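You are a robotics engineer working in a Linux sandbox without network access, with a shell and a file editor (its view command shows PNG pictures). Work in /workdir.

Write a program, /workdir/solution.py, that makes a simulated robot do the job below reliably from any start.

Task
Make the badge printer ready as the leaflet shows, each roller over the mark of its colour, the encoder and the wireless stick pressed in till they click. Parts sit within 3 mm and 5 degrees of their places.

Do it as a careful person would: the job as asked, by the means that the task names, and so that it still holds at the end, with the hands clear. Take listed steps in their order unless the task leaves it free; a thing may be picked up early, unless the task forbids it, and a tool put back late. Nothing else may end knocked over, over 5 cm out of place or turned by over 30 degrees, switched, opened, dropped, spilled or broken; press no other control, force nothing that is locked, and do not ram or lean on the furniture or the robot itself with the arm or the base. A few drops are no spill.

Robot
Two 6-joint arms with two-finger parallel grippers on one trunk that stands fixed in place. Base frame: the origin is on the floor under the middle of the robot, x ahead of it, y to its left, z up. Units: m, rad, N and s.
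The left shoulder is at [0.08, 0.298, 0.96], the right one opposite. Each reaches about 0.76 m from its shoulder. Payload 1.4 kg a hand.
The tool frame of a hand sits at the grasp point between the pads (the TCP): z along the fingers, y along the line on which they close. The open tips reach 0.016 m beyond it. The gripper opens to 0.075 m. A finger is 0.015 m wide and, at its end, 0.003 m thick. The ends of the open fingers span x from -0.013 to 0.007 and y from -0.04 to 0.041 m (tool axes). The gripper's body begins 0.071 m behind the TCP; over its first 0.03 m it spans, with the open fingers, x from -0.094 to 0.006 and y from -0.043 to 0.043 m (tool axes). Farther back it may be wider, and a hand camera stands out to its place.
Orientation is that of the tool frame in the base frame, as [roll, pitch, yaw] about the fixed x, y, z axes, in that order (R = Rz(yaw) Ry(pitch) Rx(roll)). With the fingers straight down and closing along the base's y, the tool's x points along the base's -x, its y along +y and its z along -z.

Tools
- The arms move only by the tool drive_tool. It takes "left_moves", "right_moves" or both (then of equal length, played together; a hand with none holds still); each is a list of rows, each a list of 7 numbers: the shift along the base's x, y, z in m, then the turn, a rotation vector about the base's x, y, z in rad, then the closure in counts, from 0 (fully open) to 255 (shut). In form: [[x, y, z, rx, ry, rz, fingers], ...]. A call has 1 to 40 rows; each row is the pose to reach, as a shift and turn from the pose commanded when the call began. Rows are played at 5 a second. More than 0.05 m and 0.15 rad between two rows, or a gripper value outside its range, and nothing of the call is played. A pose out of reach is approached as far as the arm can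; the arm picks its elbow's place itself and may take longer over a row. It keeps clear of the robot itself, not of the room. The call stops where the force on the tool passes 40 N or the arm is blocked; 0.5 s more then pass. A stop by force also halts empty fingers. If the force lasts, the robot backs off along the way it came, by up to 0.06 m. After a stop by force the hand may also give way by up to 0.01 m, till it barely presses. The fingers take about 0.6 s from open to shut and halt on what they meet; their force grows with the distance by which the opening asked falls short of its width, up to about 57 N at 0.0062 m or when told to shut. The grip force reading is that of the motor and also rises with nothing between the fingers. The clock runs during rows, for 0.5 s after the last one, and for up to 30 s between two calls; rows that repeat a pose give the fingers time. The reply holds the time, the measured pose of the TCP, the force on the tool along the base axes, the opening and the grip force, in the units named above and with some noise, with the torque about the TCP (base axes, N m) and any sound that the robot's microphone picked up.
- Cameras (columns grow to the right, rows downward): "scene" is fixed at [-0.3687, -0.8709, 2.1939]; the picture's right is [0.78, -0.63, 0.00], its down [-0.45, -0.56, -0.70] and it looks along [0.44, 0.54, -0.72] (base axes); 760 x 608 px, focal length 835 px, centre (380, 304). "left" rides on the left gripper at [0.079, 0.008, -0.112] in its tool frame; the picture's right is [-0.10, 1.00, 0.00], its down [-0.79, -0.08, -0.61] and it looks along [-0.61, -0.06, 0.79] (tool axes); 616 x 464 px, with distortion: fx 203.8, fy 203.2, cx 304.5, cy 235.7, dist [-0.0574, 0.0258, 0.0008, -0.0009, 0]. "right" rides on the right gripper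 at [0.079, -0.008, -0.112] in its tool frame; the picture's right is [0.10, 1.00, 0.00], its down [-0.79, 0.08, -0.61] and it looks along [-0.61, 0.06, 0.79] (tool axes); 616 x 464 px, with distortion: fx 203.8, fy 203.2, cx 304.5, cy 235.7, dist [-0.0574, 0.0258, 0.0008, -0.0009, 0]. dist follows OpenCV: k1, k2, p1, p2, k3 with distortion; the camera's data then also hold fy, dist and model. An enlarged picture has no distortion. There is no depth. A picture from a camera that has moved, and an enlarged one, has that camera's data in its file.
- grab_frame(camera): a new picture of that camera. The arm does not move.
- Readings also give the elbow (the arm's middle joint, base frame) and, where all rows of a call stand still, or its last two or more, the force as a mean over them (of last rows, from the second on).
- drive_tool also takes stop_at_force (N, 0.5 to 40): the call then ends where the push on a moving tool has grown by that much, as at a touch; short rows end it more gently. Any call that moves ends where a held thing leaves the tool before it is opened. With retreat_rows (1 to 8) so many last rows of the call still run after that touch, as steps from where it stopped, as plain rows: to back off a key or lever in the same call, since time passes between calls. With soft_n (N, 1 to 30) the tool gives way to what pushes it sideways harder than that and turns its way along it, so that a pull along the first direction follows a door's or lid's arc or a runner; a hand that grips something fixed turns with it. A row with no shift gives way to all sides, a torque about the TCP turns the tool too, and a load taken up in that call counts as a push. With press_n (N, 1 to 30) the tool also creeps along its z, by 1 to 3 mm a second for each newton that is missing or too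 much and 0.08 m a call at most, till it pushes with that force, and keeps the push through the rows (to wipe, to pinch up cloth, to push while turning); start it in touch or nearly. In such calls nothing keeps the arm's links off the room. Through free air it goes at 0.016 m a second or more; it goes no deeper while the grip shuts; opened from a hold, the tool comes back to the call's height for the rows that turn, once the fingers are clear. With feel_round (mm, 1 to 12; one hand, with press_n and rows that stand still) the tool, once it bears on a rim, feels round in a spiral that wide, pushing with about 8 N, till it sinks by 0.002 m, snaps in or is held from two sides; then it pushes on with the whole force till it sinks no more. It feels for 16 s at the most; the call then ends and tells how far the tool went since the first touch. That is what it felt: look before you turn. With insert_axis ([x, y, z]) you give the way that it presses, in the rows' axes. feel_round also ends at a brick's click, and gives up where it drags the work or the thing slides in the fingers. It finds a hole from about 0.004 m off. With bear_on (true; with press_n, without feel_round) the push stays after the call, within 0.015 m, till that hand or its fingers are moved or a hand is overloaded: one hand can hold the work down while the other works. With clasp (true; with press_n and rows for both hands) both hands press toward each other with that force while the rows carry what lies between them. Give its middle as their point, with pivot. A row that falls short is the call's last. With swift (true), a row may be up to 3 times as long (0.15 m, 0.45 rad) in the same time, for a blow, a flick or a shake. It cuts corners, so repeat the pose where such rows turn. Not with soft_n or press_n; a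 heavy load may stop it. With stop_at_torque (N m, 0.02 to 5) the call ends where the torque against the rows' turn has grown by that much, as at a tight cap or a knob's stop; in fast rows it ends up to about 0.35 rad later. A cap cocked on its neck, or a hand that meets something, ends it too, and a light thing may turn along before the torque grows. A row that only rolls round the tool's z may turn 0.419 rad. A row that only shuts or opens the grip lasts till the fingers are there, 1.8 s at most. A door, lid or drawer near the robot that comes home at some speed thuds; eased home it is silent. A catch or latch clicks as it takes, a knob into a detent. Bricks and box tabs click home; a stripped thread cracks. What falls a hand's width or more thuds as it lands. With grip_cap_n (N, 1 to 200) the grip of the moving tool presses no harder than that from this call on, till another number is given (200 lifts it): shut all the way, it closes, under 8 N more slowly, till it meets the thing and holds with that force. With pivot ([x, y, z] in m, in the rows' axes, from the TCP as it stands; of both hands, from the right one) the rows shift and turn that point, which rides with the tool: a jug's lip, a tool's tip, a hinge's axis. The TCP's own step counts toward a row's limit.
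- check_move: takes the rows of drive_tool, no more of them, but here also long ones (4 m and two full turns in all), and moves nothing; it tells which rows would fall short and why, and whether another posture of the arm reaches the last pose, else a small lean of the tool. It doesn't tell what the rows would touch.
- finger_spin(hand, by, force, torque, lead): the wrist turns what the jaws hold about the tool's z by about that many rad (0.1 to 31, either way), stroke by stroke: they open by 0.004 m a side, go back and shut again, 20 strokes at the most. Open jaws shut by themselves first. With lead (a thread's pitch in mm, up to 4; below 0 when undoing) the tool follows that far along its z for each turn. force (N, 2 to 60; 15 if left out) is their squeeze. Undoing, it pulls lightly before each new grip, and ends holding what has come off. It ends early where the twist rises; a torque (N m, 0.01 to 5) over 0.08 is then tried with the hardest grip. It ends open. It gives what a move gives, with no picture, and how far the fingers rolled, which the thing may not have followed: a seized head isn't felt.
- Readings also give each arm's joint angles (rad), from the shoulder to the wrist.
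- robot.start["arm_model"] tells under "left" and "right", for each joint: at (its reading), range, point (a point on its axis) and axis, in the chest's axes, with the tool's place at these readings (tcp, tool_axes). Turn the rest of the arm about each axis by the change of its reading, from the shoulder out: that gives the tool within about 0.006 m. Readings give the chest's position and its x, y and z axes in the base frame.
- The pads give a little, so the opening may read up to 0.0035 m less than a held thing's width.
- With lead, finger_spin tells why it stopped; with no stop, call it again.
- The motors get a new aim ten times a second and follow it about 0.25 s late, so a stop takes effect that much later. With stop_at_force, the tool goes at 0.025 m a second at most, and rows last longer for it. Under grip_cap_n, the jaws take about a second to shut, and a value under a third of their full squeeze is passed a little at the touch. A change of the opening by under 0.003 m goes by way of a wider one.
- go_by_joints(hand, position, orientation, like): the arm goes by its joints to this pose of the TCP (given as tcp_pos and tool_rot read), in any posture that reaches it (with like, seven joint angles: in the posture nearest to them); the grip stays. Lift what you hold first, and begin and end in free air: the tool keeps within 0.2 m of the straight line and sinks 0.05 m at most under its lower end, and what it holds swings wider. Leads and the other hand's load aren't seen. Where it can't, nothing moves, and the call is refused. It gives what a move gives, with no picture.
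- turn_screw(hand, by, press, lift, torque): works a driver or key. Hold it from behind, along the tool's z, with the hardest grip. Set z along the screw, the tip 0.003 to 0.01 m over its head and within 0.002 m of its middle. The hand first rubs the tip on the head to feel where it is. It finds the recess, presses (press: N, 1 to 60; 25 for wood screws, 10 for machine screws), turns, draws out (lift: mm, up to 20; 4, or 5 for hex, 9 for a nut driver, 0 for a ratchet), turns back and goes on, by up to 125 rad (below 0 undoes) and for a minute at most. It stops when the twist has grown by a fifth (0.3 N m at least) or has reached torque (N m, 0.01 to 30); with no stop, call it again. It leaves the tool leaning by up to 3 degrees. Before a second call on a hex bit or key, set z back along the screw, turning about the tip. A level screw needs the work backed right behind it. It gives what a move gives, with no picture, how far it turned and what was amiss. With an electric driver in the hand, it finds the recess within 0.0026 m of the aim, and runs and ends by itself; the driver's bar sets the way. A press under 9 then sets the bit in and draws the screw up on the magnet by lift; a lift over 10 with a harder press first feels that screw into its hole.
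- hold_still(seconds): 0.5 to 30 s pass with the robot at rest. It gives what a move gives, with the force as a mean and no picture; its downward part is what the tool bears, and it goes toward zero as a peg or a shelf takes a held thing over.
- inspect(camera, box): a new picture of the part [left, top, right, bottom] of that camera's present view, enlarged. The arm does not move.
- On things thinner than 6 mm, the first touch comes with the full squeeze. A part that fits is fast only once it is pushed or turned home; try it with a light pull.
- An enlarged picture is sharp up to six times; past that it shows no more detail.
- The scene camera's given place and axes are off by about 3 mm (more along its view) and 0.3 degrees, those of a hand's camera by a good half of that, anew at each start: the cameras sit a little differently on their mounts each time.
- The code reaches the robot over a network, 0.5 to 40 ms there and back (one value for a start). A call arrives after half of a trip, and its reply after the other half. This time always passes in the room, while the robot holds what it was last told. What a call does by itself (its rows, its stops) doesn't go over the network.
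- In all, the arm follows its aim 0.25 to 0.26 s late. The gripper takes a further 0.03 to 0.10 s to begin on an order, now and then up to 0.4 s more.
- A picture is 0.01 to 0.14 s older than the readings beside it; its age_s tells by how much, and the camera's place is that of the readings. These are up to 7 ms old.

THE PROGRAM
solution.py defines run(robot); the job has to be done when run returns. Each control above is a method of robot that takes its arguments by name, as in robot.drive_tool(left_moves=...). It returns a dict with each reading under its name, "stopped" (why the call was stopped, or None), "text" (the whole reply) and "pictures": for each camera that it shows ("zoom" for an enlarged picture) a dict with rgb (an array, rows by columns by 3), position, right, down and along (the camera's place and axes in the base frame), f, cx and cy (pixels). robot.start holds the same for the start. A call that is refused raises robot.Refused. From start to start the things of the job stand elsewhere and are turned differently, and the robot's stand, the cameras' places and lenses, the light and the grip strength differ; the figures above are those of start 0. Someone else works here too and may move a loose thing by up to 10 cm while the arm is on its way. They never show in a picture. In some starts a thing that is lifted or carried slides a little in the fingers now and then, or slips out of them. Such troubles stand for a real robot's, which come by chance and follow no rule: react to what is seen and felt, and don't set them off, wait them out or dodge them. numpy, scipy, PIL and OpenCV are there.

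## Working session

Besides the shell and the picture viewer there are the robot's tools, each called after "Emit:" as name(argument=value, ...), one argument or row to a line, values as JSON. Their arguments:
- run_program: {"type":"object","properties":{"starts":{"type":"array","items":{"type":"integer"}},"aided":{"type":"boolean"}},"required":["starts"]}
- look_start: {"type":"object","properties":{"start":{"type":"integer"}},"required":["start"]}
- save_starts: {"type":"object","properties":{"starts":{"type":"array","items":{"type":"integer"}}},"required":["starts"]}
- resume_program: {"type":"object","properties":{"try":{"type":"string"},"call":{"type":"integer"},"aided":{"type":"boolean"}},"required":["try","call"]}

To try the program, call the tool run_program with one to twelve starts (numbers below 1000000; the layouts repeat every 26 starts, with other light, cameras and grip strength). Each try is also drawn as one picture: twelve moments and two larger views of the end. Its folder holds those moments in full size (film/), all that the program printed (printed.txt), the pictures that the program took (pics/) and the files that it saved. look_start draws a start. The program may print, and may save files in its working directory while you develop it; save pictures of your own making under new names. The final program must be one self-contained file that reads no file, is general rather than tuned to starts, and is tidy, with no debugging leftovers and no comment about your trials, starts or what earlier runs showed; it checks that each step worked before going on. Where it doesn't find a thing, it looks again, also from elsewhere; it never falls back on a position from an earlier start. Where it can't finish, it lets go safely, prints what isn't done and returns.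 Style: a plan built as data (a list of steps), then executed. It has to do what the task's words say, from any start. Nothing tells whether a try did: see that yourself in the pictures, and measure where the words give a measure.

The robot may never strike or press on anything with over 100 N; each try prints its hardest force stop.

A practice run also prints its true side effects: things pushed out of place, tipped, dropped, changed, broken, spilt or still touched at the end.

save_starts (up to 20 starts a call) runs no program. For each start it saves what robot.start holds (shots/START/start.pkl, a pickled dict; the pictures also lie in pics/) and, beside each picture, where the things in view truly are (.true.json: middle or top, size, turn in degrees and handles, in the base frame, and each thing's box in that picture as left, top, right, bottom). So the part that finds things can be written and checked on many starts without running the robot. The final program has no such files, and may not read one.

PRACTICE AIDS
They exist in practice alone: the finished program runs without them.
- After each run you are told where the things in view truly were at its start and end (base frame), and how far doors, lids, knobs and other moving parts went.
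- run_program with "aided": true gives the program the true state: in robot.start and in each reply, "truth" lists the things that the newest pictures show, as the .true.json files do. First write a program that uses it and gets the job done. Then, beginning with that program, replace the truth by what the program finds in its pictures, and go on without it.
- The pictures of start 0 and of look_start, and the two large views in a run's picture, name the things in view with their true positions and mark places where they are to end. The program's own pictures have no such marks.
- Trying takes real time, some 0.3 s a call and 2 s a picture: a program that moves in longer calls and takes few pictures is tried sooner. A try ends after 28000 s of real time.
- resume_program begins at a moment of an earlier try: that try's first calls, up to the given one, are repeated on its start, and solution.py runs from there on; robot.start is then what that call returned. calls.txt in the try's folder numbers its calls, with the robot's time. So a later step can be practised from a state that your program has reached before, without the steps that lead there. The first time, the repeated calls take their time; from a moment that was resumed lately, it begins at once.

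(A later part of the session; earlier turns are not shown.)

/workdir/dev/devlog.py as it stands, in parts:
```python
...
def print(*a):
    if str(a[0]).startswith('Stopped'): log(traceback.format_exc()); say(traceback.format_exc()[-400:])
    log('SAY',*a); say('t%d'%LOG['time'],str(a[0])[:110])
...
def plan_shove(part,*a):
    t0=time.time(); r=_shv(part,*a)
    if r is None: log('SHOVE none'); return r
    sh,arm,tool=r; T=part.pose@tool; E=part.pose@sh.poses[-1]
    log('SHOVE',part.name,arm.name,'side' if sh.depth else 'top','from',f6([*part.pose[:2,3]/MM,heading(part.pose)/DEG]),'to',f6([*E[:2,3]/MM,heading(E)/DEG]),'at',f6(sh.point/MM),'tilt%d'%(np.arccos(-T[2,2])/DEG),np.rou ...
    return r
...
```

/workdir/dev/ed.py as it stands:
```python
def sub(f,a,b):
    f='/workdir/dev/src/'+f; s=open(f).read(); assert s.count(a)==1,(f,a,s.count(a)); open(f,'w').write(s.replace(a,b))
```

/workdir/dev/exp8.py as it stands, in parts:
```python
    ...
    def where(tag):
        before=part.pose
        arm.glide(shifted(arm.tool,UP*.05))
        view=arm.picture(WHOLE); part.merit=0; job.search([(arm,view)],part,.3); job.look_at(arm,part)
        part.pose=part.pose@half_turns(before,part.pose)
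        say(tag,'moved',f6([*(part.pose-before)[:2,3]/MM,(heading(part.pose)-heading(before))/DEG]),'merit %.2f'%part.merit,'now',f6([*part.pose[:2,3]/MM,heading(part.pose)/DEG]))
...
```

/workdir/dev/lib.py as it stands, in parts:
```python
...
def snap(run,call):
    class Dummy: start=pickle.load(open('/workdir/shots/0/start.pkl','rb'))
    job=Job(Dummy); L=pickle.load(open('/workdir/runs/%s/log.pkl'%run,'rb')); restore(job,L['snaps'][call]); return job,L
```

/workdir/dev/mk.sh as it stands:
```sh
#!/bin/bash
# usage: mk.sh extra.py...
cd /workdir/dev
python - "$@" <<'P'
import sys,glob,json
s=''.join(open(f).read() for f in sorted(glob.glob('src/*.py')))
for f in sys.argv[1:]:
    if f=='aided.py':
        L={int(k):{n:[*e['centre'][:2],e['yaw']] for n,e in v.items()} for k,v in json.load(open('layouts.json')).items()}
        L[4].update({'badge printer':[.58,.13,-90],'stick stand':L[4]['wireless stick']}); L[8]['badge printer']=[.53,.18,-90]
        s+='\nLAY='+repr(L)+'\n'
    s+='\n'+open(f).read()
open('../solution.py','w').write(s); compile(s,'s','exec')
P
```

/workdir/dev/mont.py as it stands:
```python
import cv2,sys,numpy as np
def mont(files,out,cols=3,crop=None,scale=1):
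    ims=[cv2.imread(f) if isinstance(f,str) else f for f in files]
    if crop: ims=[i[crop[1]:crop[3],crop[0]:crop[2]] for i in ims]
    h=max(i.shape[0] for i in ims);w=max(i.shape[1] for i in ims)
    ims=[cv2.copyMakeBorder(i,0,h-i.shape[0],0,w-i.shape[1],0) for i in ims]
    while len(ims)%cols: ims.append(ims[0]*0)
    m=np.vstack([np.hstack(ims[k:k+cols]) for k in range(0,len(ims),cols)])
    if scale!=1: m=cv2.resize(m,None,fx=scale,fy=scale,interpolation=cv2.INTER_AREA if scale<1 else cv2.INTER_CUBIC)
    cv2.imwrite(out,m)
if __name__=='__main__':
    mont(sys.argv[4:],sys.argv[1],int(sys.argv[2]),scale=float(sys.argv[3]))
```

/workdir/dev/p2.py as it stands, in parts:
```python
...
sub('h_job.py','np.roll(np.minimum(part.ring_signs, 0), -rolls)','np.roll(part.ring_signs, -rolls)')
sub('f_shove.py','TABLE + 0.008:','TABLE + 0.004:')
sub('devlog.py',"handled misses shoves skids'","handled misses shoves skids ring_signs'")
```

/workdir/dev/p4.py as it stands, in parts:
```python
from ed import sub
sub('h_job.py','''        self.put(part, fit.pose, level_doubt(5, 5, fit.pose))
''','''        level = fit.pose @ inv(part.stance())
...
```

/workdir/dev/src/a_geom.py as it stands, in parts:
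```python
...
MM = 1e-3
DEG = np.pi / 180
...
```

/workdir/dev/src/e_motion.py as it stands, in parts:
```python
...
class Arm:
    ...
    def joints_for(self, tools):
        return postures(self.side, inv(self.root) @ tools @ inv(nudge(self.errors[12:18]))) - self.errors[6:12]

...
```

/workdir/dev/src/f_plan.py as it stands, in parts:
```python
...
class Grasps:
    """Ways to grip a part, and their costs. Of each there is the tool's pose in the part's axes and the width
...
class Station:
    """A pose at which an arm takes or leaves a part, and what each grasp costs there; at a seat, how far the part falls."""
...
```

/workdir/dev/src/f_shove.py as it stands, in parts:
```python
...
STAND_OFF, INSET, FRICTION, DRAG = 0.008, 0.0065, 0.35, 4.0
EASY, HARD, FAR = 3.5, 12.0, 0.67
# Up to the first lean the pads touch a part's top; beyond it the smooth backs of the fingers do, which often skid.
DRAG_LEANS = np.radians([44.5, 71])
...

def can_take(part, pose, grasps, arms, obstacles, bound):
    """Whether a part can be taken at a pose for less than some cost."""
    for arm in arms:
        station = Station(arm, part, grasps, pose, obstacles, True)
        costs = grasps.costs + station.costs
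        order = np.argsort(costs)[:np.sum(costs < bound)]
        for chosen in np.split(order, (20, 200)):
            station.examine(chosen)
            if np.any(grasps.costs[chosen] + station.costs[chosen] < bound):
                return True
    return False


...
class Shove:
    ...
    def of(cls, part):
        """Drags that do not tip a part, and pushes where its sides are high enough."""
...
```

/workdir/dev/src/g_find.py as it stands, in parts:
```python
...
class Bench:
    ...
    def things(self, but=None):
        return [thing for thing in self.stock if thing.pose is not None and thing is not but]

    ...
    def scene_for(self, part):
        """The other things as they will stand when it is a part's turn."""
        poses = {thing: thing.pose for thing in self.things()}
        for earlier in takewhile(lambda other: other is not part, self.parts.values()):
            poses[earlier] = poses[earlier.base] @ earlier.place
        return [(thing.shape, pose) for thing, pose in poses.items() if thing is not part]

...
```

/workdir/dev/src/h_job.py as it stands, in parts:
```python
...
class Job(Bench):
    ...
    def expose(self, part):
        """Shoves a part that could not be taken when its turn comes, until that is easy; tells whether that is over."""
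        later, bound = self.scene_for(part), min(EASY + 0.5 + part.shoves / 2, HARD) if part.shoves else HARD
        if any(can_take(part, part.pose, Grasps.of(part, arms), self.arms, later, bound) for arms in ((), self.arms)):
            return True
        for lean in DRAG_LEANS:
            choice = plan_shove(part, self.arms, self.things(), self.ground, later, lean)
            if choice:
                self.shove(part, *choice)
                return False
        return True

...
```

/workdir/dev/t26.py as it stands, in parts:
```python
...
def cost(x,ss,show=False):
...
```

```bash
cd /workdir/runs; for f in 0[234]*/log.txt; do grep -a -A400 -E "^SHOVE .* top .*tilt(4[6-9]|[5-7][0-9]) " $f | grep -a -E "^SHOVE |^SHOVED" | grep -a -A1 -E "top .*tilt(4[6-9]|[5-7][0-9]) " | cut -c1-150 | sed "s|^|$(dirname $f) |" ; done | grep -a -v start171 | grep -a -v -e "--$" | head -70
```

```text
024_start60 SHOVE card stack right top from [796.2 -155.2 30.2] to [726.2 -155.5 30.2] at [0.0 17.2 20.0] tilt70 [12. 85. 30. -4. 14. 69.] c38 2s
024_start60 SHOVED [787.8 -155.5 29.7]
024_start60 SHOVE card stack right top from [787.8 -155.5 29.7] to [727.1 -190.2 29.7] at [0.0 0.0 20.0] tilt65 [11. 85. 26.  5. 14. 70.] c53 1s
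024_start60 SHOVE card stack right top from [789.4 -160.2 29.9] to [719.4 -160.1 29.9] at [0.0 0.0 20.0] tilt65 [10. 87. 21.  8. 13. 70.] c80 2s
024_start60 SHOVED [781.8 -160.2 29.4]
024_start60 SHOVE card stack right top from [781.8 -160.2 29.4] to [720.8 -194.5 29.4] at [0.0 0.0 20.0] tilt70 [11. 83. 34. -7. 14. 69.] c93 1s
024_start60 SHOVE card stack right top from [788.4 -159.0 30.0] to [718.4 -159.0 30.0] at [0.0 0.0 20.0] tilt65 [11. 88. 19.  9. 13. 70.] c121 2s
024_start60 SHOVED [776.4 -161.1 29.5]
024_start60 SHOVE card stack right top from [776.4 -161.1 29.5] to [715.5 -195.6 29.5] at [0.0 0.0 20.0] tilt54 [ 10.  83.  26.  17.  12. 102.] c137 1s
024_start60 SHOVE card stack right top from [774.0 -164.1 29.9] to [704.0 -164.0 29.9] at [0.0 0.0 20.0] tilt70 [10. 82. 37. -8. 14. 69.] c163 1s
024_start60 SHOVED [766.6 -163.6 28.7]
024_start60 SHOVE card stack right top from [766.6 -163.6 28.7] to [730.3 -223.5 28.7] at [0.0 0.0 20.0] tilt59 [ 10.  80.  38.   3.  13. 101.] c176 1s
024_start60 SHOVED [754.9 -191.1 28.1]
024_start60 SHOVE card stack right top from [754.9 -191.1 28.1] to [693.2 -224.0 28.1] at [0.0 0.0 20.0] tilt54 [  8.  76.  41.   9.  12. 102.] c186 2s
024_start60 SHOVE card stack right top from [768.4 -178.2 28.8] to [707.1 -211.9 28.8] at [0.0 0.0 20.0] tilt59 [ 10.  81.  35.   6.  12. 101.] c213 1s
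024_start60 SHOVE card stack right top from [754.2 -191.3 27.6] to [692.1 -223.7 27.6] at [0.0 0.0 20.0] tilt59 [ 4. 77. 43. -0. -4. 91.] c217 1s
024_start60 SHOVE card stack right top from [763.1 -190.7 27.5] to [701.0 -223.0 27.5] at [0.0 0.0 20.0] tilt59 [  9.  78.  40.   3.  12. 101.] c241 1s
024_start60 SHOVE card stack right top from [748.9 -195.6 27.4] to [686.8 -227.9 27.4] at [0.0 0.0 20.0] tilt59 [ 4. 76. 46. -2. -4. 91.] c245 1s
024_start60 SHOVED [737.6 -202.2 25.9]
024_start60 SHOVE card stack right top from [737.6 -202.2 25.9] to [674.6 -232.7 25.9] at [0.0 0.0 20.0] tilt50 [  7.  72.  45.  14.  11. 102.] c258 1s
024_start63 SHOVE encoder left top from [710.0 372.5 50.9] to [714.7 402.2 50.9] at [0.0 0.0 20.0] tilt54 [13. 71. 41. 22. 27. 23.] c118 3s
024_start63 SHOVED [709.9 374.2 50.4]
024_start63 SHOVE encoder left top from [708.7 413.8 50.5] to [713.6 443.4 50.5] at [0.0 0.0 20.0] tilt59 [ 19.  72.  55.  -2.  19. -77.] c191 1s
024_start63 SHOVE encoder left side from [704.5 411.4 50.3] to [718.9 403.9 81.5] at [-10.5 9.0 8.0] tilt50 [ 22.  79.  34.  29.  29. -60.] c209 1s
027_start85 SHOVE card stack right top from [708.7 -273.9 167.0] to [730.6 -294.4 167.0] at [0.0 0.0 20.0] tilt50 [ -5.  69.  51.  12. -18.  75.] c36 8s
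027_start85 SHOVED [708.8 -273.0 165.9]
027_start86 SHOVE card stack right top from [790.8 -158.3 29.9] to [730.1 -193.3 29.9] at [0.0 0.0 20.0] tilt65 [10. 87. 22.  8. 13. 69.] c20 1s
027_start86 SHOVED [736.7 -191.8 28.4]
027_start86 SHOVE card stack right top from [759.9 -173.2 54.7] to [690.2 -166.8 54.7] at [0.0 0.0 20.0] tilt65 [10. 75. 47. -6. 13. 70.] c52 1s
027_start86 SHOVED [692.7 -166.1 55.9]
027_start89 SHOVE encoder left top from [716.1 383.3 52.0] to [720.3 413.0 52.0] at [0.0 0.0 20.0] tilt55 [14. 72. 37. 24. 27. 22.] c96 2s
027_start89 SHOVED [714.7 380.5 51.6]
027_start89 SHOVE encoder left top from [714.7 380.5 51.6] to [719.1 410.2 51.6] at [0.0 0.0 20.0] tilt54 [14. 71. 42. 21. 27. 22.] c110 7s
027_start89 SHOVED [713.1 380.5 51.4]
027_start89 SHOVE encoder left top from [713.1 380.5 51.4] to [717.6 410.1 51.4] at [0.0 0.0 20.0] tilt54 [14. 71. 42. 21. 27. 22.] c124 3s
027_start89 SHOVED [712.4 380.2 51.5]
027_start89 SHOVE encoder left top from [692.0 413.9 53.8] to [699.6 483.5 53.8] at [0.0 0.0 20.0] tilt55 [ 20.  67.  61.   2.  17. -76.] c169 2s
027_start89 SHOVE none
028_start111 SHOVE card stack right top from [759.0 -359.6 140.5] to [748.5 -331.5 140.5] at [-4.8 2.8 20.0] tilt52 [-5. 74. 42. 12. 11. 99.] c56 4s
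028_start111 SHOVED [758.1 -356.3 140.3]
028_start111 SHOVE card stack right top from [758.1 -356.3 140.3] to [747.7 -328.1 140.3] at [-4.8 2.8 20.0] tilt52 [ -4.  74.  43.  11.  11. 100.] c68 5s
028_start111 SHOVED [758.2 -352.6 140.6]
028_start111 SHOVE card stack right top from [758.2 -352.6 140.6] to [747.7 -324.5 140.6] at [-4.8 2.8 20.0] tilt52 [ -4.  74.  43.  11.  11. 100.] c78 4s
028_start111 SHOVED [758.5 -350.4 140.6]
028_start111 SHOVE card stack right top from [758.5 -350.4 140.6] to [747.9 -322.4 140.6] at [-4.8 2.8 20.0] tilt57 [ -3.  74.  43.   7. -13. -67.] c89 5s
028_start111 SHOVED [757.4 -342.6 141.2]
028_start111 SHOVE card stack right top from [757.4 -342.6 141.2] to [746.6 -314.7 141.2] at [-4.8 2.8 20.0] tilt57 [ -2.  73.  44.   6. -13. -67.] c101 6s
028_start111 SHOVED [756.3 -341.6 141.0]
028_start111 SHOVE card stack right top from [758.1 -342.2 141.1] to [747.3 -314.2 141.1] at [-4.8 2.8 20.0] tilt52 [-7. 76. 39. 13. -4. 88.] c300 7s
028_start111 SHOVED [759.2 -340.8 141.7]
028_start111 SHOVE card stack right top from [759.2 -340.8 141.7] to [748.1 -313.0 141.7] at [-4.8 2.8 20.0] tilt52 [-7. 76. 39. 13. -4. 88.] c311 7s
028_start111 SHOVED [758.8 -336.4 141.8]
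039_start138 SHOVE card stack right top from [796.0 -156.2 30.2] to [746.5 -182.4 52.7] at [0.0 36.5 20.0] tilt66 [13. 83. 33. -1. 14. 75.] c38 3s
039_start138 SHOVED [782.0 -165.5 44.5]
```

```bash
cd /workdir/dev; cat mkres.sh; cat > t85.py <<'P'
from lib import *
job,L=snap('040_start171',291); part=job.parts['card stack']; later=job.scene_for(part)
A=np.array(list(product(range(-45, 46, 15), range(0, 71, 2), (-113, -95, -65, -30, 0, 30, 65, 95, 113))))
ALL=LEANINGS
for roll in (-113, -95, -65, -30, 0, 30, 65, 95, 113):
    LEANINGS=ALL[A[:,2]==roll]
    r=plan_shove(part,job.arms,job.things(),job.ground,later,DRAG_LEANS[1])
    if r is None: print(roll,None); continue
    sh,arm,tool=r; T=part.pose@tool; print(roll,sh.point/MM,'tilt %.0f'%(np.arccos(-T[2,2])/DEG),np.round(arm.joints_for(T)/DEG),T[2,:3])
P
python t85.py
```

```text
#!/bin/bash
# usage: mkres.sh RUN CALL FIRST LAST [python]
cd /workdir/dev; ./mk.sh devlog.py; printf "RESUME=('%s',%s,%s,%s)\n%s\n" "$1" $2 $3 $4 "$5" >> ../solution.py
-113 [ 0.  36.5 20. ] tilt 62 [   8.   81.   35.    0.  -14. -102.] [ 0.08 -0.88 -0.47]
-95 [ 0.  36.5 20. ] tilt 62 [   8.   81.   35.    0.  -14. -102.] [ 0.08 -0.88 -0.47]
-65 [ 0.  36.5 20. ] tilt 62 [   8.   81.   35.    0.  -14. -102.] [ 0.08 -0.88 -0.47]
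-30 [ 0.  36.5 20. ] tilt 62 [   8.   81.   35.    0.  -14. -102.] [ 0.08 -0.88 -0.47]
0 [ 0.  36.5 20. ] tilt 62 [   8.   81.   35.    0.  -14. -102.] [ 0.08 -0.88 -0.47]
30 [ 0.  36.5 20. ] tilt 62 [   8.   81.   35.    0.  -14. -102.] [ 0.08 -0.88 -0.47]
65 [ 0.  36.5 20. ] tilt 62 [   8.   81.   35.    0.  -14. -102.] [ 0.08 -0.88 -0.47]
95 [ 0.  36.5 20. ] tilt 62 [   8.   81.   35.    0.  -14. -102.] [ 0.08 -0.88 -0.47]
113 [ 0.  36.5 20. ] tilt 62 [   8.   81.   35.    0.  -14. -102.] [ 0.08 -0.88 -0.47]
```

```bash
cd /workdir/dev; sed -i 's/^    LEANINGS=ALL/    lib.LEANINGS=ALL/; s/^from lib import \*/from lib import *\nimport lib/' t85.py; python t85.py
```

```text
-113 [-20.5  36.5  20. ] tilt 50 [  11.   85.   20.   24.    2. -110.] [ 0.3  -0.71 -0.64]
-95 [ 0.  36.5 20. ] tilt 62 [   8.   81.   35.    0.  -14. -102.] [ 0.08 -0.88 -0.47]
-65 [ 0.  36.5 20. ] tilt 66 [  4.  84.  27.   5. -32. -80.] [-0.39 -0.83 -0.41]
-30 [-20.5  36.5  20. ] tilt 60 [  9.  84.  18.  16.   0. -28.] [-0.75 -0.43 -0.5 ]
0 None
30 [-20.5  36.5  20. ] tilt 60 [ 8. 83. 21. 15. 12. 39.] [-0.75  0.43 -0.5 ]
65 [ 0.  36.5 20. ] tilt 66 [ 4. 84. 30. -2. -6. 64.] [-0.39  0.83 -0.41]
95 [-20.5  36.5  20. ] tilt 62 [ 3. 81. 38. -3. -5. 94.] [ 0.08  0.88 -0.47]
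113 [-20.5  36.5  20. ] tilt 50 [  4.  83.  23.  21.  -4. 112.] [ 0.3   0.71 -0.64]
```

```bash
cd /workdir/dev; ./mkres.sh 040_start171 291 8 9 "
_A=np.array(list(product(range(-45, 46, 15), range(0, 71, 2), (-113, -95, -65, -30, 0, 30, 65, 95, 113)))); _ALL=LEANINGS; _R=[65,-65,30,-30,113,95]; TURNS=6
_ps=plan_shove
def plan_shove(part,*a):
    global LEANINGS
    if a[-1]<1: return None
    LEANINGS=_ALL[_A[:,2]==_R.pop(0)]
    return _ps(part,*a)
"; grep -n "def look_after" -A12 ../solution.py | head -5
```

```text
1955:    def look_after(self, arm, part, poses):
1956-        """Finds a part near one of some poses on the table."""
1957-        view = arm.picture_of(carry_each(poses, part.block.corners).reshape(-1, 3), 40)
1958-        others = self.scene(part) + arm.body()
1959-        fit = max((align_widely([view], part.shape, pose, self.belief.doubt(arm, pose) + level_doubt(13, 12, pose), others)
```

Emit:
resume_program(
  try="040_start171",
  call=291,
)

```text
start 171: the program ran to its end; ended at 889 s after 75 calls; force stops 0; side effects: none; picture: runs/041_start171/film.png
truly, at the start (base frame, m): feed roller middle [0.485, 0.172, 0.757], turned -55.0 degrees; cleaning roller middle [0.457, 0.211, 0.757], turned -55.0 degrees; ribbon cassette middle [0.577, 0.404, 0.754], turned -160.0 degrees; printer hood middle [0.816, 0.411, 0.78], turned -123.0 degrees; card hopper middle [0.435, -0.266, 0.766], turned 54.0 degrees; blank card stack middle [0.567, -0.206, 0.75], turned -156.0 degrees; card weight middle [0.568, -0.329, 0.75], turned -68.0 degrees; hopper lid middle [0.459, -0.048, 0.751], turned 10.0 degrees; card catcher middle [0.809, -0.269, 0.754], turned -60.0 degrees; card encoder middle [0.438, 0.324, 0.75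], turned 73.0 degrees; wireless stick middle [0.488, 0.052, 0.769], turned -86.0 degrees; roller rest middle [0.471, 0.191, 0.752], turned -55.0 degrees
truly, at the end (base frame, m): feed roller middle [0.631, 0.106, 0.815], turned -90.0 degrees; cleaning roller middle [0.63, 0.054, 0.815], turned -90.0 degrees; ribbon cassette middle [0.63, 0.08, 0.843], turned -89.0 degrees; printer hood middle [0.631, 0.08, 0.842], turned 90.0 degrees; card hopper middle [0.631, -0.052, 0.828], turned 90.0 degrees; blank card stack middle [0.832, -0.196, 0.75], turned -17.0 degrees; card weight middle [0.568, -0.329, 0.75], turned -68.0 degrees; hopper lid middle [0.459, -0.048, 0.751], turned 10.0 degrees; card catcher middle [0.836, -0.307, 0.754], turned -62.0 degrees; card encoder middle [0.63, 0.08, 0.812], turned 90.0 degrees; wireless stick middle [0.488, 0.052, 0.769], turned -86.0 degrees; roller rest middle [0.47, 0.193, 0.752], turned -55.0 degrees
t825 card stack: no grasp reaches it
ents in PLAN[first:last]: action(job,*arguments)
                                                 ~~~~~~^^^^^^^^^^^^^^^^
  File "solution.py", line 2228, in fit
    self.persist(self.parts[name], self.advance)
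    ~~~~~~~~~~~~^^^^^^^^^^^^^^^^^^^^^^^^^^^^^^^^
  File "solution.py", line 2206, in persist
    raise Stuck("too many attempts have failed")
<run_path>.Stuck: too many attempts have failed

t880 Stopped
```

```bash
cd /workdir/runs; grep -a -E "^SHOVE|p4 |SAY" 041_start171/log.txt | cut -c1-200
```

```text
SHOVE card stack right top from [824.5 -198.3 72.1] to [757.5 -206.9 82.0] at [0.0 36.5 20.0] tilt66 [ 4. 84. 30. -2. -6. 64.] c291 1s
  r p4 dq[0.0 0.4 -0.4 0.1 0.1 0.1] miss[0.0 0.1 -0.1 0.1 0.0 -0.0] mm[-0.4 0.0 -1.5] gap0.0 t692 c301 
  r p4 dq[-1.0 -18.3 40.2 -22.1 -1.0 -0.4] miss[0.0 0.8 0.7 2.2 -0.2 -1.0] mm[-11.3 -0.2 -21.4] gap0.0 t705 c303 
SHOVED [825.8 -199.5 72.3]
SHOVE card stack right top from [825.8 -199.5 72.3] to [758.8 -208.3 82.1] at [0.0 36.5 20.0] tilt62 [  9.  84.  25.   8. -14. -71.] c306 1s
  r p4 dq[0.0 0.9 -0.4 -1.2 0.3 0.3] miss[-0.1 -0.1 0.1 0.4 -0.2 -0.0] mm[-1.1 -0.4 -1.3] gap0.0 t732 c317 
  r p4 dq[-0.4 -18.4 40.2 -22.2 -0.2 -0.2] miss[0.1 1.0 0.6 2.1 -0.2 -0.1] mm[-11.4 0.1 -21.8] gap0.0 t745 c319 
SHOVED [825.8 -198.4 72.8]
SHOVE card stack right top from [825.8 -198.4 72.8] to [757.5 -213.7 73.0] at [-20.5 36.5 20.0] tilt62 [ 9. 85. 19. 13. 13. 39.] c322 1s
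  r p4 dq[0.1 1.0 -1.6 2.1 0.2 -0.0] miss[-0.1 0.1 0.3 -0.7 0.1 -0.0] mm[0.6 -1.8 -1.0] gap0.0 t774 c334 
  r p4 dq[-0.4 -20.6 43.4 -22.6 -0.6 -0.2] miss[-0.2 0.3 0.6 1.8 0.1 -0.4] mm[-8.8 -4.4 -13.4] gap0.0 t788 c336 
SHOVED [827.1 -198.5 72.8]
SHOVE card stack right top from [827.1 -198.5 72.8] to [761.3 -185.2 62.5] at [-20.5 36.5 20.0] tilt62 [  6.  85.  18.  13. -16. -37.] c339 1s
  r p4 dq[0.0 0.5 -0.1 -0.3 0.0 -0.0] miss[-0.0 0.0 0.2 -0.5 0.1 0.1] mm[0.3 -0.3 -0.8] gap0.0 t808 c347 
  r p4 dq[2.9 -19.5 41.2 -21.8 2.5 1.4] miss[0.3 0.8 0.7 2.0 -0.1 0.1] mm[-12.6 1.5 -20.8] gap0.0 t821 c349 
SHOVED [826.5 -198.7 72.9]
SHOVE none
SAY card stack: no grasp reaches it
SAY Stopped too many attempts have failed
```

```bash
cd /workdir/dev; python - <<'P'
from ed import sub
sub('f_shove.py','''def can_take(part, pose, grasps, arms, obstacles, bound):
    """Whether a part can be taken at a pose for less than some cost."""
    for arm in arms:
        station = Station(arm, part, grasps, pose, obstacles, True)
        costs = grasps.costs + station.costs
''','''def can_take(part, pose, grasps, arms, obstacles, bound, bend=SAFE_BEND):
    """Whether a part can be taken at a pose for less than some cost, and with the elbow bent by some angle."""
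    for arm in arms:
        station = Station(arm, part, grasps, pose, obstacles, True)
        costs = np.where(arm.joints_for(station.tools)[:, 2] > bend, grasps.costs + station.costs, np.inf)
''')
sub('f_shove.py','EASY, HARD, FAR = 3.5, 12.0, 0.67','EASY, HARD, FAR, SAFE_BEND = 3.5, 12.0, 0.67, 25 * DEG')
sub('h_job.py','''        later, bound = self.scene_for(part), min(EASY + 0.5 + part.shoves / 2, HARD) if part.shoves else HARD
        if any(can_take(part, part.pose, Grasps.of(part, arms), self.arms, later, bound) for arms in ((), self.arms)):
            return True
        for lean in DRAG_LEANS:
            choice''','''        later, bound = self.scene_for(part), min(EASY + 0.5 + part.shoves / 2, HARD) if part.shoves else HARD
        for lean, demands in zip(DRAG_LEANS, ((bound, SAFE_BEND), (HARD, 0))):
            if any(can_take(part, part.pose, Grasps.of(part, arms), self.arms, later, *demands) for arms in ((), self.arms)):
                return True
            choice''')
P
./mkres.sh 040_start171 264 8 13 ""
```

```text
(no output)
```

Emit:
resume_program(
  try="040_start171",
  call=264,
)

```text
start 171: the program ran to its end; ended at 1114 s after 248 calls; force stops 0; side effects: none; picture: runs/042_start171/film.png
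truly, at the start (base frame, m): feed roller middle [0.485, 0.172, 0.757], turned -55.0 degrees; cleaning roller middle [0.457, 0.211, 0.757], turned -55.0 degrees; ribbon cassette middle [0.577, 0.404, 0.754], turned -160.0 degrees; printer hood middle [0.816, 0.411, 0.78], turned -123.0 degrees; card hopper middle [0.435, -0.266, 0.766], turned 54.0 degrees; blank card stack middle [0.567, -0.206, 0.75], turned -156.0 degrees; card weight middle [0.568, -0.329, 0.75], turned -68.0 degrees; hopper lid middle [0.459, -0.048, 0.751], turned 10.0 degrees; card catcher middle [0.809, -0.269, 0.754], turned -60.0 degrees; card encoder middle [0.438, 0.324, 0.75], turned 73.0 degrees; wireless stick middle [0.488, 0.052, 0.769], turned -86.0 degrees; roller rest middle [0.471, 0.191, 0.752], turned -55.0 degrees
truly, at the end (base frame, m): feed roller middle [0.631, 0.106, 0.815], turned -90.0 degrees; cleaning roller middle [0.63, 0.054, 0.815], turned -90.0 degrees; ribbon cassette middle [0.63, 0.08, 0.843], turned -90.0 degrees; printer hood middle [0.631, 0.08, 0.842], turned 90.0 degrees; card hopper middle [0.63, -0.052, 0.828], turned 90.0 degrees; blank card stack middle [0.629, -0.051, 0.816], turned 90.0 degrees; card weight middle [0.631, -0.051, 0.836], turned -90.0 degrees; hopper lid middle [0.63, -0.051, 0.859], turned -90.0 degrees; card catcher middle [0.63, 0.21, 0.816], turned -90.0 degrees; card encoder middle [0.63, 0.08, 0.812], turned 90.0 degrees; wireless stick middle [0.581, 0.21, 0.821], turned -89.0 degrees; roller rest middle [0.47, 0.193, 0.752], turned -55.0 degrees
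```

```bash
cd /workdir/runs; grep -a -E "PLAN|RELEASE|SAY|DONE|SHOVE|!!" 042_start171/log.txt | cut -c1-200; uptime; ps aux --sort=-%cpu | head -5
```

```text
SHOVE card stack right top from [794.8 -200.8 112.1] to [729.9 -227.1 112.1] at [0.0 36.5 20.0] tilt44 [  6.  76.  31.  27.   8. 106.] c264 1s
SHOVED [739.5 -227.7 111.3]
PLAN card stack right cost8.5 w54 gap 72 tilt50d q[  2  72  38  19 -15 -12] -> tilt40u q[ 29  59  58  66  38 -82] to [530.2 -226.8 783.0] STAND c279 90.0s
RELEASE cost0.4 gap62 dropNone at[530.2 -226.8 -157.5] wanted [530.2 -226.8 -157.5]
PLAN card stack right cost3.9 w54 gap 72 tilt5u q[ 18  53  58  67   4 -94] -> tilt85d q[  7  71  39   9 -82 -30] to [625.4 -53.4 844.3]  c298 47.7s
RELEASE cost3.9 gap62 drop0.042 at[625.4 -53.4 179.6] wanted [625.4 -53.4 179.6]
DONE card stack True [0.0 -0.0 0.0 -0.0 0.0 0.0] t781
PLAN card weight right cost1.9 w28 gap 46 tilt45d q[ -9  42  95   0 -22 -21] -> tilt45d q[27 56 47 34 18 22] to [625.1 -53.4 822.5]  c339 0.3s
RELEASE cost0.8 gap36 drop0.0 at[625.2 -53.5 -0.3] wanted [625.1 -53.4 -0.3]
DONE card weight True [0.5 0.5 0.6 -0.0 -0.0 0.0] t844
PLAN hopper lid right cost1.8 w36 gap 54 tilt45d q[ 21  49  76  43 -46 -75] -> tilt45d q[27 53 46 37 18 21] to [625.1 -53.5 845.5]  c374 0.3s
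RELEASE cost0.8 gap44 drop0.0 at[625.1 -53.5 -0.2] wanted [625.1 -53.5 -0.2]
DONE hopper lid True [-0.0 0.4 -0.0 -0.0 -0.0 0.1] t886
SHOVE none
PLAN catcher right cost15.9 w14 gap 32 skew30/30 tilt60d q[ 1 83 23 12 10 43] -> tilt55d q[ 51  52  72  62  53 101] to [455.2 -51.8 740.0]  c394 3.1s
RELEASE cost1.2 gap11 dropNone at[455.2 -51.8 45.0] wanted [455.2 -51.8 45.0]
PLAN catcher left cost0.9 w3 gap 20 tilt30d q[-48  56  56  67 -31 -94] -> tilt30d q[-5 53 50 45 -3 -5] to [626.6 207.0 799.8]  c412 0.4s
RELEASE cost0.2 gap11 drop0.0 at[627.0 206.7 -0.1] wanted [626.6 207.0 -0.2]
DONE catcher True [0.1 0.1 0.1 0.0 0.0 0.2] t985
PLAN wireless stick left cost0.3 w18 gap 36 tilt25d q[-33  46  71  41 -15 -36] -> tilt25d q[-11  47  57  49  -5 -10] to [578.9 206.8 800.0]  c434 0.2s
RELEASE cost0.1 gap26 drop0.0 at[578.9 206.8 -0.1] wanted [578.9 206.8 -0.1]
   !! ['heard: snap']
DONE wireless stick True [-0.3 -0.0 -0.1 -0.0 -0.0 0.0] t1108
 11:08:05 up 17:13,  0 users,  load average: 0.01, 0.07, 0.19
USER       PID %CPU %MEM    VSZ   RSS TTY      STAT START   TIME COMMAND
root     12420  0.3  0.0      0     0 ?        I    08:06   0:39 [kdamond.0]
root         1  0.3  0.4  70120 16712 ?        S<Ll Dec23   3:37 /process_api --firecracker-init --addr 0.0.0.0:2024 --max-ws-buffer-size 32768 --block-local-connections --log-vsock-port 5002 --control-vsock-port 5001 --listen-vsock-port 2024 --tcp-readiness-only --auth-required
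root        15  0.0  0.0      0     0 ?        I    Dec23   0:10 [rcu_preempt]
```

```bash
cd /workdir/dev; ./mk.sh devlog.py; tail -3 ../solution.py
```

```text
    try: (resume if RESUME else _run)(robot)
    except Exception: say(traceback.format_exc()[-600:])
    finally: pickle.dump({k:v for k,v in LOG.items() if k!='job'},open('log.pkl','wb'))
```

Emit:
run_program(
  starts=[52,53,54,55,83,58,87,62,90,65],
)

```text
start 52: the program ran to its end; ended at 797 s after 371 calls; force stops 0; side effects: none; picture: runs/043_start52/film.png
truly, at the start (base frame, m): feed roller middle [0.331, 0.367, 0.757], turned -91.0 degrees; cleaning roller middle [0.332, 0.415, 0.757], turned -91.0 degrees; ribbon cassette middle [0.442, 0.677, 0.754], turned 147.0 degrees; printer hood middle [0.607, 0.552, 0.78], turned 86.0 degrees; card hopper middle [0.607, -0.008, 0.766], turned 177.0 degrees; blank card stack middle [0.481, -0.15, 0.75], turned 120.0 degrees; card weight middle [0.428, -0.275, 0.75], turned 68.0 degrees; hopper lid middle [0.355, 0.085, 0.751], turned -175.0 degrees; card catcher middle [0.635, -0.098, 0.754], turned 179.0 degrees; card encoder middle [0.418, 0.292, 0.75], turned -58.0 degrees; wireless stick middle [0.42, 0.22, 0.769], turned -63.0 degrees; stick stand middle [0.42, 0.22, 0.749], turned -63.0 degrees; roller rest middle [0.331, 0.391, 0.752], turned -91.0 degrees; badge printer middle [0.53, 0.23, 0.79], turned -90.0 degrees
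truly, at the end (base frame, m): feed roller middle [0.53, 0.256, 0.815], turned -90.0 degrees; cleaning roller middle [0.53, 0.203, 0.815], turned -90.0 degrees; ribbon cassette middle [0.53, 0.23, 0.843], turned 90.0 degrees; printer hood middle [0.53, 0.23, 0.842], turned 90.0 degrees; card hopper middle [0.53, 0.099, 0.828], turned 90.0 degrees; blank card stack middle [0.531, 0.1, 0.816], turned 90.0 degrees; card weight middle [0.532, 0.098, 0.836], turned 91.0 degrees; hopper lid middle [0.53, 0.099, 0.859], turned -89.0 degrees; card catcher middle [0.531, 0.36, 0.816], turned -90.0 degrees; card encoder middle [0.53, 0.23, 0.812], turned -92.0 degrees; wireless stick middle [0.481, 0.36, 0.821], turned 91.0 degrees; roller rest middle [0.332, 0.391, 0.752], turned -91.0 degrees; stick stand middle [0.42, 0.22, 0.749], turned -64.0 degrees; badge printer middle [0.53, 0.23, 0.79], turned -90.0 degrees
t152 encoder: it has been moved
t295 hopper: it slipped out of the fingers
t661 catcher: it slipped out of the fingers
t791 The printer is ready.

start 53: the program ran to its end; ended at 704 s after 336 calls; force stops 0; side effects: none; picture: runs/043_start53/film.png
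truly, at the start (base frame, m): feed roller middle [0.372, 0.345, 0.757], turned -104.0 degrees; cleaning roller middle [0.384, 0.391, 0.757], turned -104.0 degrees; ribbon cassette middle [0.368, 0.213, 0.754], turned -172.0 degrees; printer hood middle [0.542, 0.485, 0.78], turned -132.0 degrees; card hopper middle [0.667, -0.105, 0.766], turned 81.0 degrees; blank card stack middle [0.322, -0.008, 0.75], turned 152.0 degrees; card weight middle [0.46, -0.083, 0.75], turned -154.0 degrees; hopper lid middle [0.351, -0.165, 0.751], turned 72.0 degrees; card catcher middle [0.54, -0.28, 0.754], turned -19.0 degrees; card encoder middle [0.39, 0.525, 0.75], turned -82.0 degrees; wireless stick middle [0.385, 0.126, 0.769], turned -95.0 degrees; stick stand middle [0.385, 0.126, 0.749], turned -95.0 degrees; badge printer middle [0.53, 0.18, 0.79], turned -90.0 degrees; roller rest middle [0.378, 0.367, 0.752], turned -104.0 degrees
truly, at the end (base frame, m): feed roller middle [0.531, 0.206, 0.815], turned -90.0 degrees; cleaning roller middle [0.531, 0.154, 0.815], turned -90.0 degrees; ribbon cassette middle [0.531, 0.18, 0.843], turned -90.0 degrees; printer hood middle [0.531, 0.18, 0.842], turned -90.0 degrees; card hopper middle [0.53, 0.049, 0.828], turned 90.0 degrees; blank card stack middle [0.529, 0.05, 0.816], turned 90.0 degrees; card weight middle [0.53, 0.049, 0.836], turned -90.0 degrees; hopper lid middle [0.53, 0.049, 0.859], turned 90.0 degrees; card catcher middle [0.53, 0.31, 0.816], turned 90.0 degrees; card encoder middle [0.53, 0.18, 0.812], turned -89.0 degrees; wireless stick middle [0.481, 0.31, 0.821], turned 91.0 degrees; roller rest middle [0.379, 0.368, 0.752], turned -104.0 degrees
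t407 card weight: it slipped out of the fingers
t698 The printer is ready.

start 54: the program ran to its end; ended at 953 s after 466 calls; force stops 0; side effects: none; picture: runs/043_start54/film.png
truly, at the start (base frame, m): feed roller middle [0.443, 0.209, 0.757], turned -85.0 degrees; cleaning roller middle [0.439, 0.257, 0.757], turned -85.0 degrees; ribbon cassette middle [0.437, 0.389, 0.754], turned -105.0 degrees; printer hood middle [0.695, 0.375, 0.78], turned -1.0 degrees; card hopper middle [0.379, -0.238, 0.766], turned 11.0 degrees; blank card stack middle [0.501, -0.24, 0.75], turned -94.0 degrees; card weight middle [0.444, -0.435, 0.75], turned 136.0 degrees; hopper lid middle [0.429, -0.12, 0.751], turned -11.0 degrees; card catcher middle [0.649, -0.232, 0.754], turned 56.0 degrees; card encoder middle [0.441, -0.011, 0.75], turned -72.0 degrees; wireless stick middle [0.48, 0.092, 0.769], turned -98.0 degrees; roller rest middle [0.441, 0.232, 0.752], turned -85.0 degrees; stick stand middle [0.48, 0.092, 0.749], turned -98.0 degrees; badge printer middle [0.58, 0.03, 0.79], turned -90.0 degrees
truly, at the end (base frame, m): feed roller middle [0.581, 0.056, 0.815], turned -90.0 degrees; cleaning roller middle [0.581, 0.003, 0.815], turned -90.0 degrees; ribbon cassette middle [0.58, 0.029, 0.843], turned -90.0 degrees; printer hood middle [0.58, 0.03, 0.842], turned -90.0 degrees; card hopper middle [0.58, -0.101, 0.828], turned 90.0 degrees; blank card stack middle [0.58, -0.102, 0.816], turned -90.0 degrees; card weight middle [0.582, -0.101, 0.836], turned 90.0 degrees; hopper lid middle [0.58, -0.101, 0.859], turned -90.0 degrees; card catcher middle [0.581, 0.16, 0.816], turned -90.0 degrees; card encoder middle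 [0.58, 0.03, 0.812], turned -89.0 degrees; wireless stick middle [0.531, 0.16, 0.821], turned -87.0 degrees; roller rest middle [0.444, 0.232, 0.752], turned -86.0 degrees
t276 ribbon cassette: it is not where it was
t374 hood: it slipped out of the fingers
t431 hood: it slipped out of the fingers
t946 The printer is ready.

start 55: the program ran to its end; ended at 758 s after 342 calls; force stops 0; side effects: none; picture: runs/043_start55/film.png
truly, at the start (base frame, m): feed roller middle [0.44, 0.166, 0.757], turned -88.0 degrees; cleaning roller middle [0.438, 0.214, 0.757], turned -88.0 degrees; ribbon cassette middle [0.471, 0.437, 0.754], turned -119.0 degrees; printer hood middle [0.643, 0.453, 0.78], turned -111.0 degrees; card hopper middle [0.788, -0.304, 0.766], turned 99.0 degrees; blank card stack middle [0.395, -0.173, 0.75], turned -136.0 degrees; card weight middle [0.405, -0.285, 0.75], turned 80.0 degrees; hopper lid middle [0.433, 0.057, 0.751], turned 74.0 degrees; card catcher middle [0.59, -0.265, 0.754], turned -146.0 degrees; card encoder middle [0.37, 0.16, 0.75], turned -175.0 degrees; wireless stick middle [0.474, -0.04, 0.769], turned -101.0 degrees; roller rest middle [0.439, 0.19, 0.752], turned -88.0 degrees
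truly, at the end (base frame, m): feed roller middle [0.579, 0.056, 0.815], turned -90.0 degrees; cleaning roller middle [0.58, 0.004, 0.815], turned -90.0 degrees; ribbon cassette middle [0.58, 0.03, 0.843], turned -90.0 degrees; printer hood middle [0.581, 0.03, 0.842], turned -90.0 degrees; card hopper middle [0.58, -0.102, 0.828], turned 90.0 degrees; blank card stack middle [0.58, -0.102, 0.816], turned 90.0 degrees; card weight middle [0.581, -0.101, 0.836], turned 90.0 degrees; hopper lid middle [0.58, -0.101, 0.859], turned 90.0 degrees; card catcher middle [0.581, 0.16, 0.816], turned 90.0 degrees; card encoder middle [0.58, 0.03, 0.812], turned -90.0 degrees; wireless stick middle [0.532, 0.16, 0.821], turned -89.0 degrees; roller rest middle [0.44, 0.19, 0.752], turned -88.0 degrees
t410 card stack: it is not where it was
t752 The printer is ready.

start 83: the program ran to its end; ended at 901 s after 417 calls; force stops 0; side effects: none; picture: runs/043_start83/film.png
truly, at the start (base frame, m): feed roller middle [0.427, 0.216, 0.757], turned -116.0 degrees; cleaning roller middle [0.447, 0.26, 0.757], turned -116.0 degrees; ribbon cassette middle [0.481, 0.457, 0.754], turned -160.0 degrees; printer hood middle [0.736, 0.515, 0.78], turned -63.0 degrees; card hopper middle [0.619, -0.129, 0.766], turned -85.0 degrees; blank card stack middle [0.497, -0.166, 0.75], turned 49.0 degrees; card weight middle [0.529, -0.285, 0.75], turned -87.0 degrees; hopper lid middle [0.442, -0.017, 0.751], turned -132.0 degrees; card catcher middle [0.759, -0.286, 0.754], turned -168.0 degrees; card encoder middle [0.348, 0.041, 0.75], turned -115.0 degrees; wireless stick middle [0.404, 0.11, 0.769], turned -118.0 degrees; roller rest middle [0.437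, 0.237, 0.752], turned -116.0 degrees; stick stand middle [0.404, 0.11, 0.749], turned -118.0 degrees; badge printer middle [0.58, 0.13, 0.79], turned -90.0 degrees
truly, at the end (base frame, m): feed roller middle [0.581, 0.156, 0.815], turned -90.0 degrees; cleaning roller middle [0.581, 0.103, 0.815], turned -90.0 degrees; ribbon cassette middle [0.58, 0.13, 0.843], turned 90.0 degrees; printer hood middle [0.58, 0.13, 0.842], turned -90.0 degrees; card hopper middle [0.58, -0.002, 0.828], turned -90.0 degrees; blank card stack middle [0.581, -0.003, 0.816], turned 90.0 degrees; card weight middle [0.582, -0.001, 0.836], turned -90.0 degrees; hopper lid middle [0.58, -0.002, 0.859], turned -90.0 degrees; card catcher middle [0.581, 0.259, 0.816], turned 90.0 degrees; card encoder middle [0.58, 0.13, 0.812], turned -90.0 degrees; wireless stick middle [0.53, 0.261, 0.822], turned 93.0 degrees; roller rest middle [0.438, 0.238, 0.752], turned -116.0 degrees
t318 hopper: it slipped out of the fingers
t635 catcher: it slipped out of the fingers
t895 The printer is ready.

start 58: the program ran to its end; ended at 834 s after 406 calls; force stops 0; side effects: none; picture: runs/043_start58/film.png
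truly, at the start (base frame, m): feed roller middle [0.353, 0.303, 0.757], turned -107.0 degrees; cleaning roller middle [0.367, 0.349, 0.757], turned -107.0 degrees; ribbon cassette middle [0.473, 0.66, 0.754], turned 160.0 degrees; printer hood middle [0.7, 0.558, 0.78], turned -59.0 degrees; card hopper middle [0.773, -0.163, 0.766], turned 32.0 degrees; blank card stack middle [0.488, -0.102, 0.75], turned 64.0 degrees; card weight middle [0.653, -0.047, 0.75], turned 151.0 degrees; hopper lid middle [0.321, 0.012, 0.751], turned -169.0 degrees; card catcher middle [0.524, -0.231, 0.754], turned -38.0 degrees; card encoder middle [0.427, 0.0, 0.75], turned 120.0 degrees; wireless stick middle [0.375, 0.118, 0.769], turned -101.0 degrees; roller rest middle [0.36, 0.325, 0.752], turned -107.0 degrees; stick stand middle [0.375, 0.118, 0.749], turned -101.0 degrees; badge printer middle [0.53, 0.23, 0.79], turned -90.0 degrees; printer leaflet middle [0.715, 0.227, 0.873], turned -88.0 degrees
truly, at the end (base frame, m): feed roller middle [0.53, 0.256, 0.815], turned -90.0 degrees; cleaning roller middle [0.531, 0.203, 0.815], turned -90.0 degrees; ribbon cassette middle [0.53, 0.23, 0.843], turned 90.0 degrees; printer hood middle [0.53, 0.23, 0.842], turned -90.0 degrees; card hopper middle [0.53, 0.099, 0.828], turned 90.0 degrees; blank card stack middle [0.53, 0.1, 0.816], turned -90.0 degrees; card weight middle [0.531, 0.099, 0.836], turned 90.0 degrees; hopper lid middle [0.531, 0.098, 0.859], turned -90.0 degrees; card catcher middle [0.53, 0.359, 0.816], turned -90.0 degrees; card encoder middle [0.53, 0.23, 0.812], turned -89.0 degrees; wireless stick middle [0.482, 0.36, 0.821], turned -91.0 degrees; roller rest middle [0.36, 0.325, 0.752], turned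 -107.0 degrees; badge printer middle [0.53, 0.23, 0.79], turned -90.0 degrees
t396 hopper: it does not sit right
t824 The printer is ready.

start 87: the program ran to its end; ended at 839 s after 381 calls; force stops 0; side effects: none; picture: runs/043_start87/film.png
truly, at the start (base frame, m): feed roller middle [0.413, 0.072, 0.757], turned -105.0 degrees; cleaning roller middle [0.425, 0.118, 0.757], turned -105.0 degrees; ribbon cassette middle [0.445, 0.434, 0.754], turned -13.0 degrees; printer hood middle [0.612, 0.394, 0.78], turned 12.0 degrees; card hopper middle [0.39, -0.301, 0.766], turned -122.0 degrees; blank card stack middle [0.509, -0.254, 0.75], turned 3.0 degrees; card weight middle [0.562, -0.381, 0.75], turned 126.0 degrees; hopper lid middle [0.43, -0.116, 0.751], turned -22.0 degrees; card catcher middle [0.757, -0.33, 0.754], turned -163.0 degrees; card encoder middle [0.38, 0.206, 0.75], turned 85.0 degrees; wireless stick middle [0.469, -0.012, 0.769], turned -85.0 degrees; roller rest middle [0.419, 0.094, 0.752], turned -105.0 degrees
truly, at the end (base frame, m): feed roller middle [0.58, 0.056, 0.815], turned -90.0 degrees; cleaning roller middle [0.58, 0.003, 0.815], turned -90.0 degrees; ribbon cassette middle [0.58, 0.03, 0.843], turned -90.0 degrees; printer hood middle [0.581, 0.03, 0.842], turned -90.0 degrees; card hopper middle [0.58, -0.102, 0.828], turned -90.0 degrees; blank card stack middle [0.58, -0.101, 0.816], turned 91.0 degrees; card weight middle [0.581, -0.101, 0.836], turned 91.0 degrees; hopper lid middle [0.58, -0.101, 0.859], turned -90.0 degrees; card catcher middle [0.581, 0.159, 0.816], turned 90.0 degrees; card encoder middle [0.58, 0.03, 0.812], turned 90.0 degrees; wireless stick middle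 [0.532, 0.16, 0.821], turned -91.0 degrees
t419 card stack: it is not where it was
t833 The printer is ready.

start 62: the program ran to its end; ended at 660 s after 306 calls; force stops 0; side effects: none; picture: runs/043_start62/film.png
truly, at the start (base frame, m): feed roller middle [0.411, 0.182, 0.757], turned -118.0 degrees; cleaning roller middle [0.433, 0.224, 0.757], turned -118.0 degrees; ribbon cassette middle [0.419, 0.399, 0.754], turned 89.0 degrees; printer hood middle [0.585, 0.445, 0.78], turned 133.0 degrees; card hopper middle [0.488, -0.38, 0.766], turned -100.0 degrees; blank card stack middle [0.605, -0.163, 0.75], turned -106.0 degrees; card weight middle [0.391, -0.183, 0.75], turned 175.0 degrees; hopper lid middle [0.36, -0.02, 0.751], turned -101.0 degrees; card catcher middle [0.613, -0.316, 0.754], turned -85.0 degrees; card encoder middle [0.44, -0.013, 0.75], turned 5.0 degrees; wireless stick middle [0.466, 0.066, 0.769], turned -99.0 degrees; roller rest middle [0.422, 0.203, 0.752], turned -118.0 degrees; stick stand middle [0.466, 0.066, 0.749], turned -99.0 degrees; badge printer middle [0.58, 0.13, 0.79], turned -90.0 degrees
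truly, at the end (base frame, m): feed roller middle [0.581, 0.156, 0.815], turned -90.0 degrees; cleaning roller middle [0.581, 0.103, 0.815], turned -90.0 degrees; ribbon cassette middle [0.58, 0.13, 0.843], turned 90.0 degrees; printer hood middle [0.581, 0.129, 0.842], turned 90.0 degrees; card hopper middle [0.58, -0.001, 0.828], turned -90.0 degrees; blank card stack middle [0.58, 0.0, 0.816], turned -90.0 degrees; card weight middle [0.582, -0.001, 0.836], turned 89.0 degrees; hopper lid middle [0.581, -0.001, 0.859], turned -90.0 degrees; card catcher middle [0.58, 0.26, 0.816], turned 90.0 degrees; card encoder middle [0.58, 0.13, 0.812], turned 90.0 degrees; wireless stick middle [0.531, 0.26, 0.821], turned -89.0 degrees; roller rest middle [0.422, 0.204, 0.752], turned -118.0 degrees
t653 The printer is ready.

start 90: the program ran to its end; ended at 1291 s after 491 calls; force stops 0; side effects: none; picture: runs/043_start90/film.png
truly, at the start (base frame, m): feed roller middle [0.414, 0.094, 0.757], turned -110.0 degrees; cleaning roller middle [0.43, 0.139, 0.757], turned -110.0 degrees; ribbon cassette middle [0.49, 0.377, 0.754], turned -169.0 degrees; printer hood middle [0.745, 0.381, 0.78], turned -174.0 degrees; card hopper middle [0.531, -0.241, 0.766], turned -179.0 degrees; blank card stack middle [0.413, -0.221, 0.75], turned -17.0 degrees; card weight middle [0.717, -0.205, 0.75], turned 140.0 degrees; hopper lid middle [0.361, -0.11, 0.751], turned 53.0 degrees; card catcher middle [0.606, -0.364, 0.754], turned 17.0 degrees; card encoder middle [0.534, 0.256, 0.75], turned -89.0 degrees; wireless stick middle [0.456, -0.043, 0.769], turned -102.0 degrees; stick stand middle [0.456, -0.043, 0.749], turned -102.0 degrees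; badge printer middle [0.58, 0.03, 0.79], turned -90.0 degrees; roller rest middle [0.422, 0.116, 0.752], turned -110.0 degrees
truly, at the end (base frame, m): feed roller middle [0.58, 0.056, 0.815], turned -90.0 degrees; cleaning roller middle [0.58, 0.003, 0.815], turned -90.0 degrees; ribbon cassette middle [0.58, 0.029, 0.843], turned 90.0 degrees; printer hood middle [0.58, 0.029, 0.842], turned 90.0 degrees; card hopper middle [0.58, -0.102, 0.828], turned -90.0 degrees; blank card stack middle [0.579, -0.102, 0.816], turned 90.0 degrees; card weight middle [0.58, -0.1, 0.836], turned 92.0 degrees; hopper lid middle [0.58, -0.101, 0.859], turned 90.0 degrees; card catcher middle [0.58, 0.159, 0.816], turned -90.0 degrees; wireless stick middle [0.531, 0.159, 0.821], turned -88.0 degrees
t438 card stack: it slipped out of the fingers
t529 card stack: the fingers missed it
t610 card stack: the fingers missed it
t680 card stack: it is not where it was
t746 card stack: it has been moved
t818 card stack: the fingers missed it
t883 card stack: it has been moved
t1285 The printer is ready.

start 65: the program ran to its end; ended at 685 s after 316 calls; force stops 0; side effects: none; picture: runs/043_start65/film.png
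truly, at the start (base frame, m): feed roller middle [0.328, 0.251, 0.757], turned -97.0 degrees; cleaning roller middle [0.334, 0.298, 0.757], turned -97.0 degrees; ribbon cassette middle [0.477, 0.435, 0.754], turned -167.0 degrees; printer hood middle [0.711, 0.541, 0.78], turned -104.0 degrees; card hopper middle [0.393, -0.238, 0.766], turned -125.0 degrees; blank card stack middle [0.545, -0.128, 0.75], turned -44.0 degrees; card weight middle [0.402, -0.09, 0.75], turned -79.0 degrees; hopper lid middle [0.39, 0.026, 0.751], turned -166.0 degrees; card catcher middle [0.584, -0.31, 0.754], turned -39.0 degrees; card encoder middle [0.301, 0.083, 0.75], turned -65.0 degrees; wireless stick middle [0.422, 0.128, 0.769], turned -104.0 degrees; roller rest middle [0.331, 0.274, 0.752], turned -97.0 degrees; stick stand middle [0.422, 0.128, 0.749], turned -104.0 degrees; badge printer middle [0.53, 0.18, 0.79], turned -90.0 degrees
truly, at the end (base frame, m): feed roller middle [0.529, 0.206, 0.815], turned -90.0 degrees; cleaning roller middle [0.531, 0.153, 0.815], turned -90.0 degrees; ribbon cassette middle [0.53, 0.179, 0.843], turned -90.0 degrees; printer hood middle [0.53, 0.18, 0.842], turned -90.0 degrees; card hopper middle [0.531, 0.049, 0.828], turned -90.0 degrees; blank card stack middle [0.531, 0.05, 0.816], turned -90.0 degrees; card weight middle [0.53, 0.049, 0.836], turned -90.0 degrees; hopper lid middle [0.531, 0.049, 0.859], turned -90.0 degrees; card catcher middle [0.53, 0.31, 0.816], turned -90.0 degrees; card encoder middle [0.53, 0.18, 0.812], turned 91.0 degrees; wireless stick middle [0.481, 0.31, 0.821], turned -92.0 degrees; roller rest middle [0.332, 0.274, 0.752], turned -97.0 degrees
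t675 The printer is ready.
```

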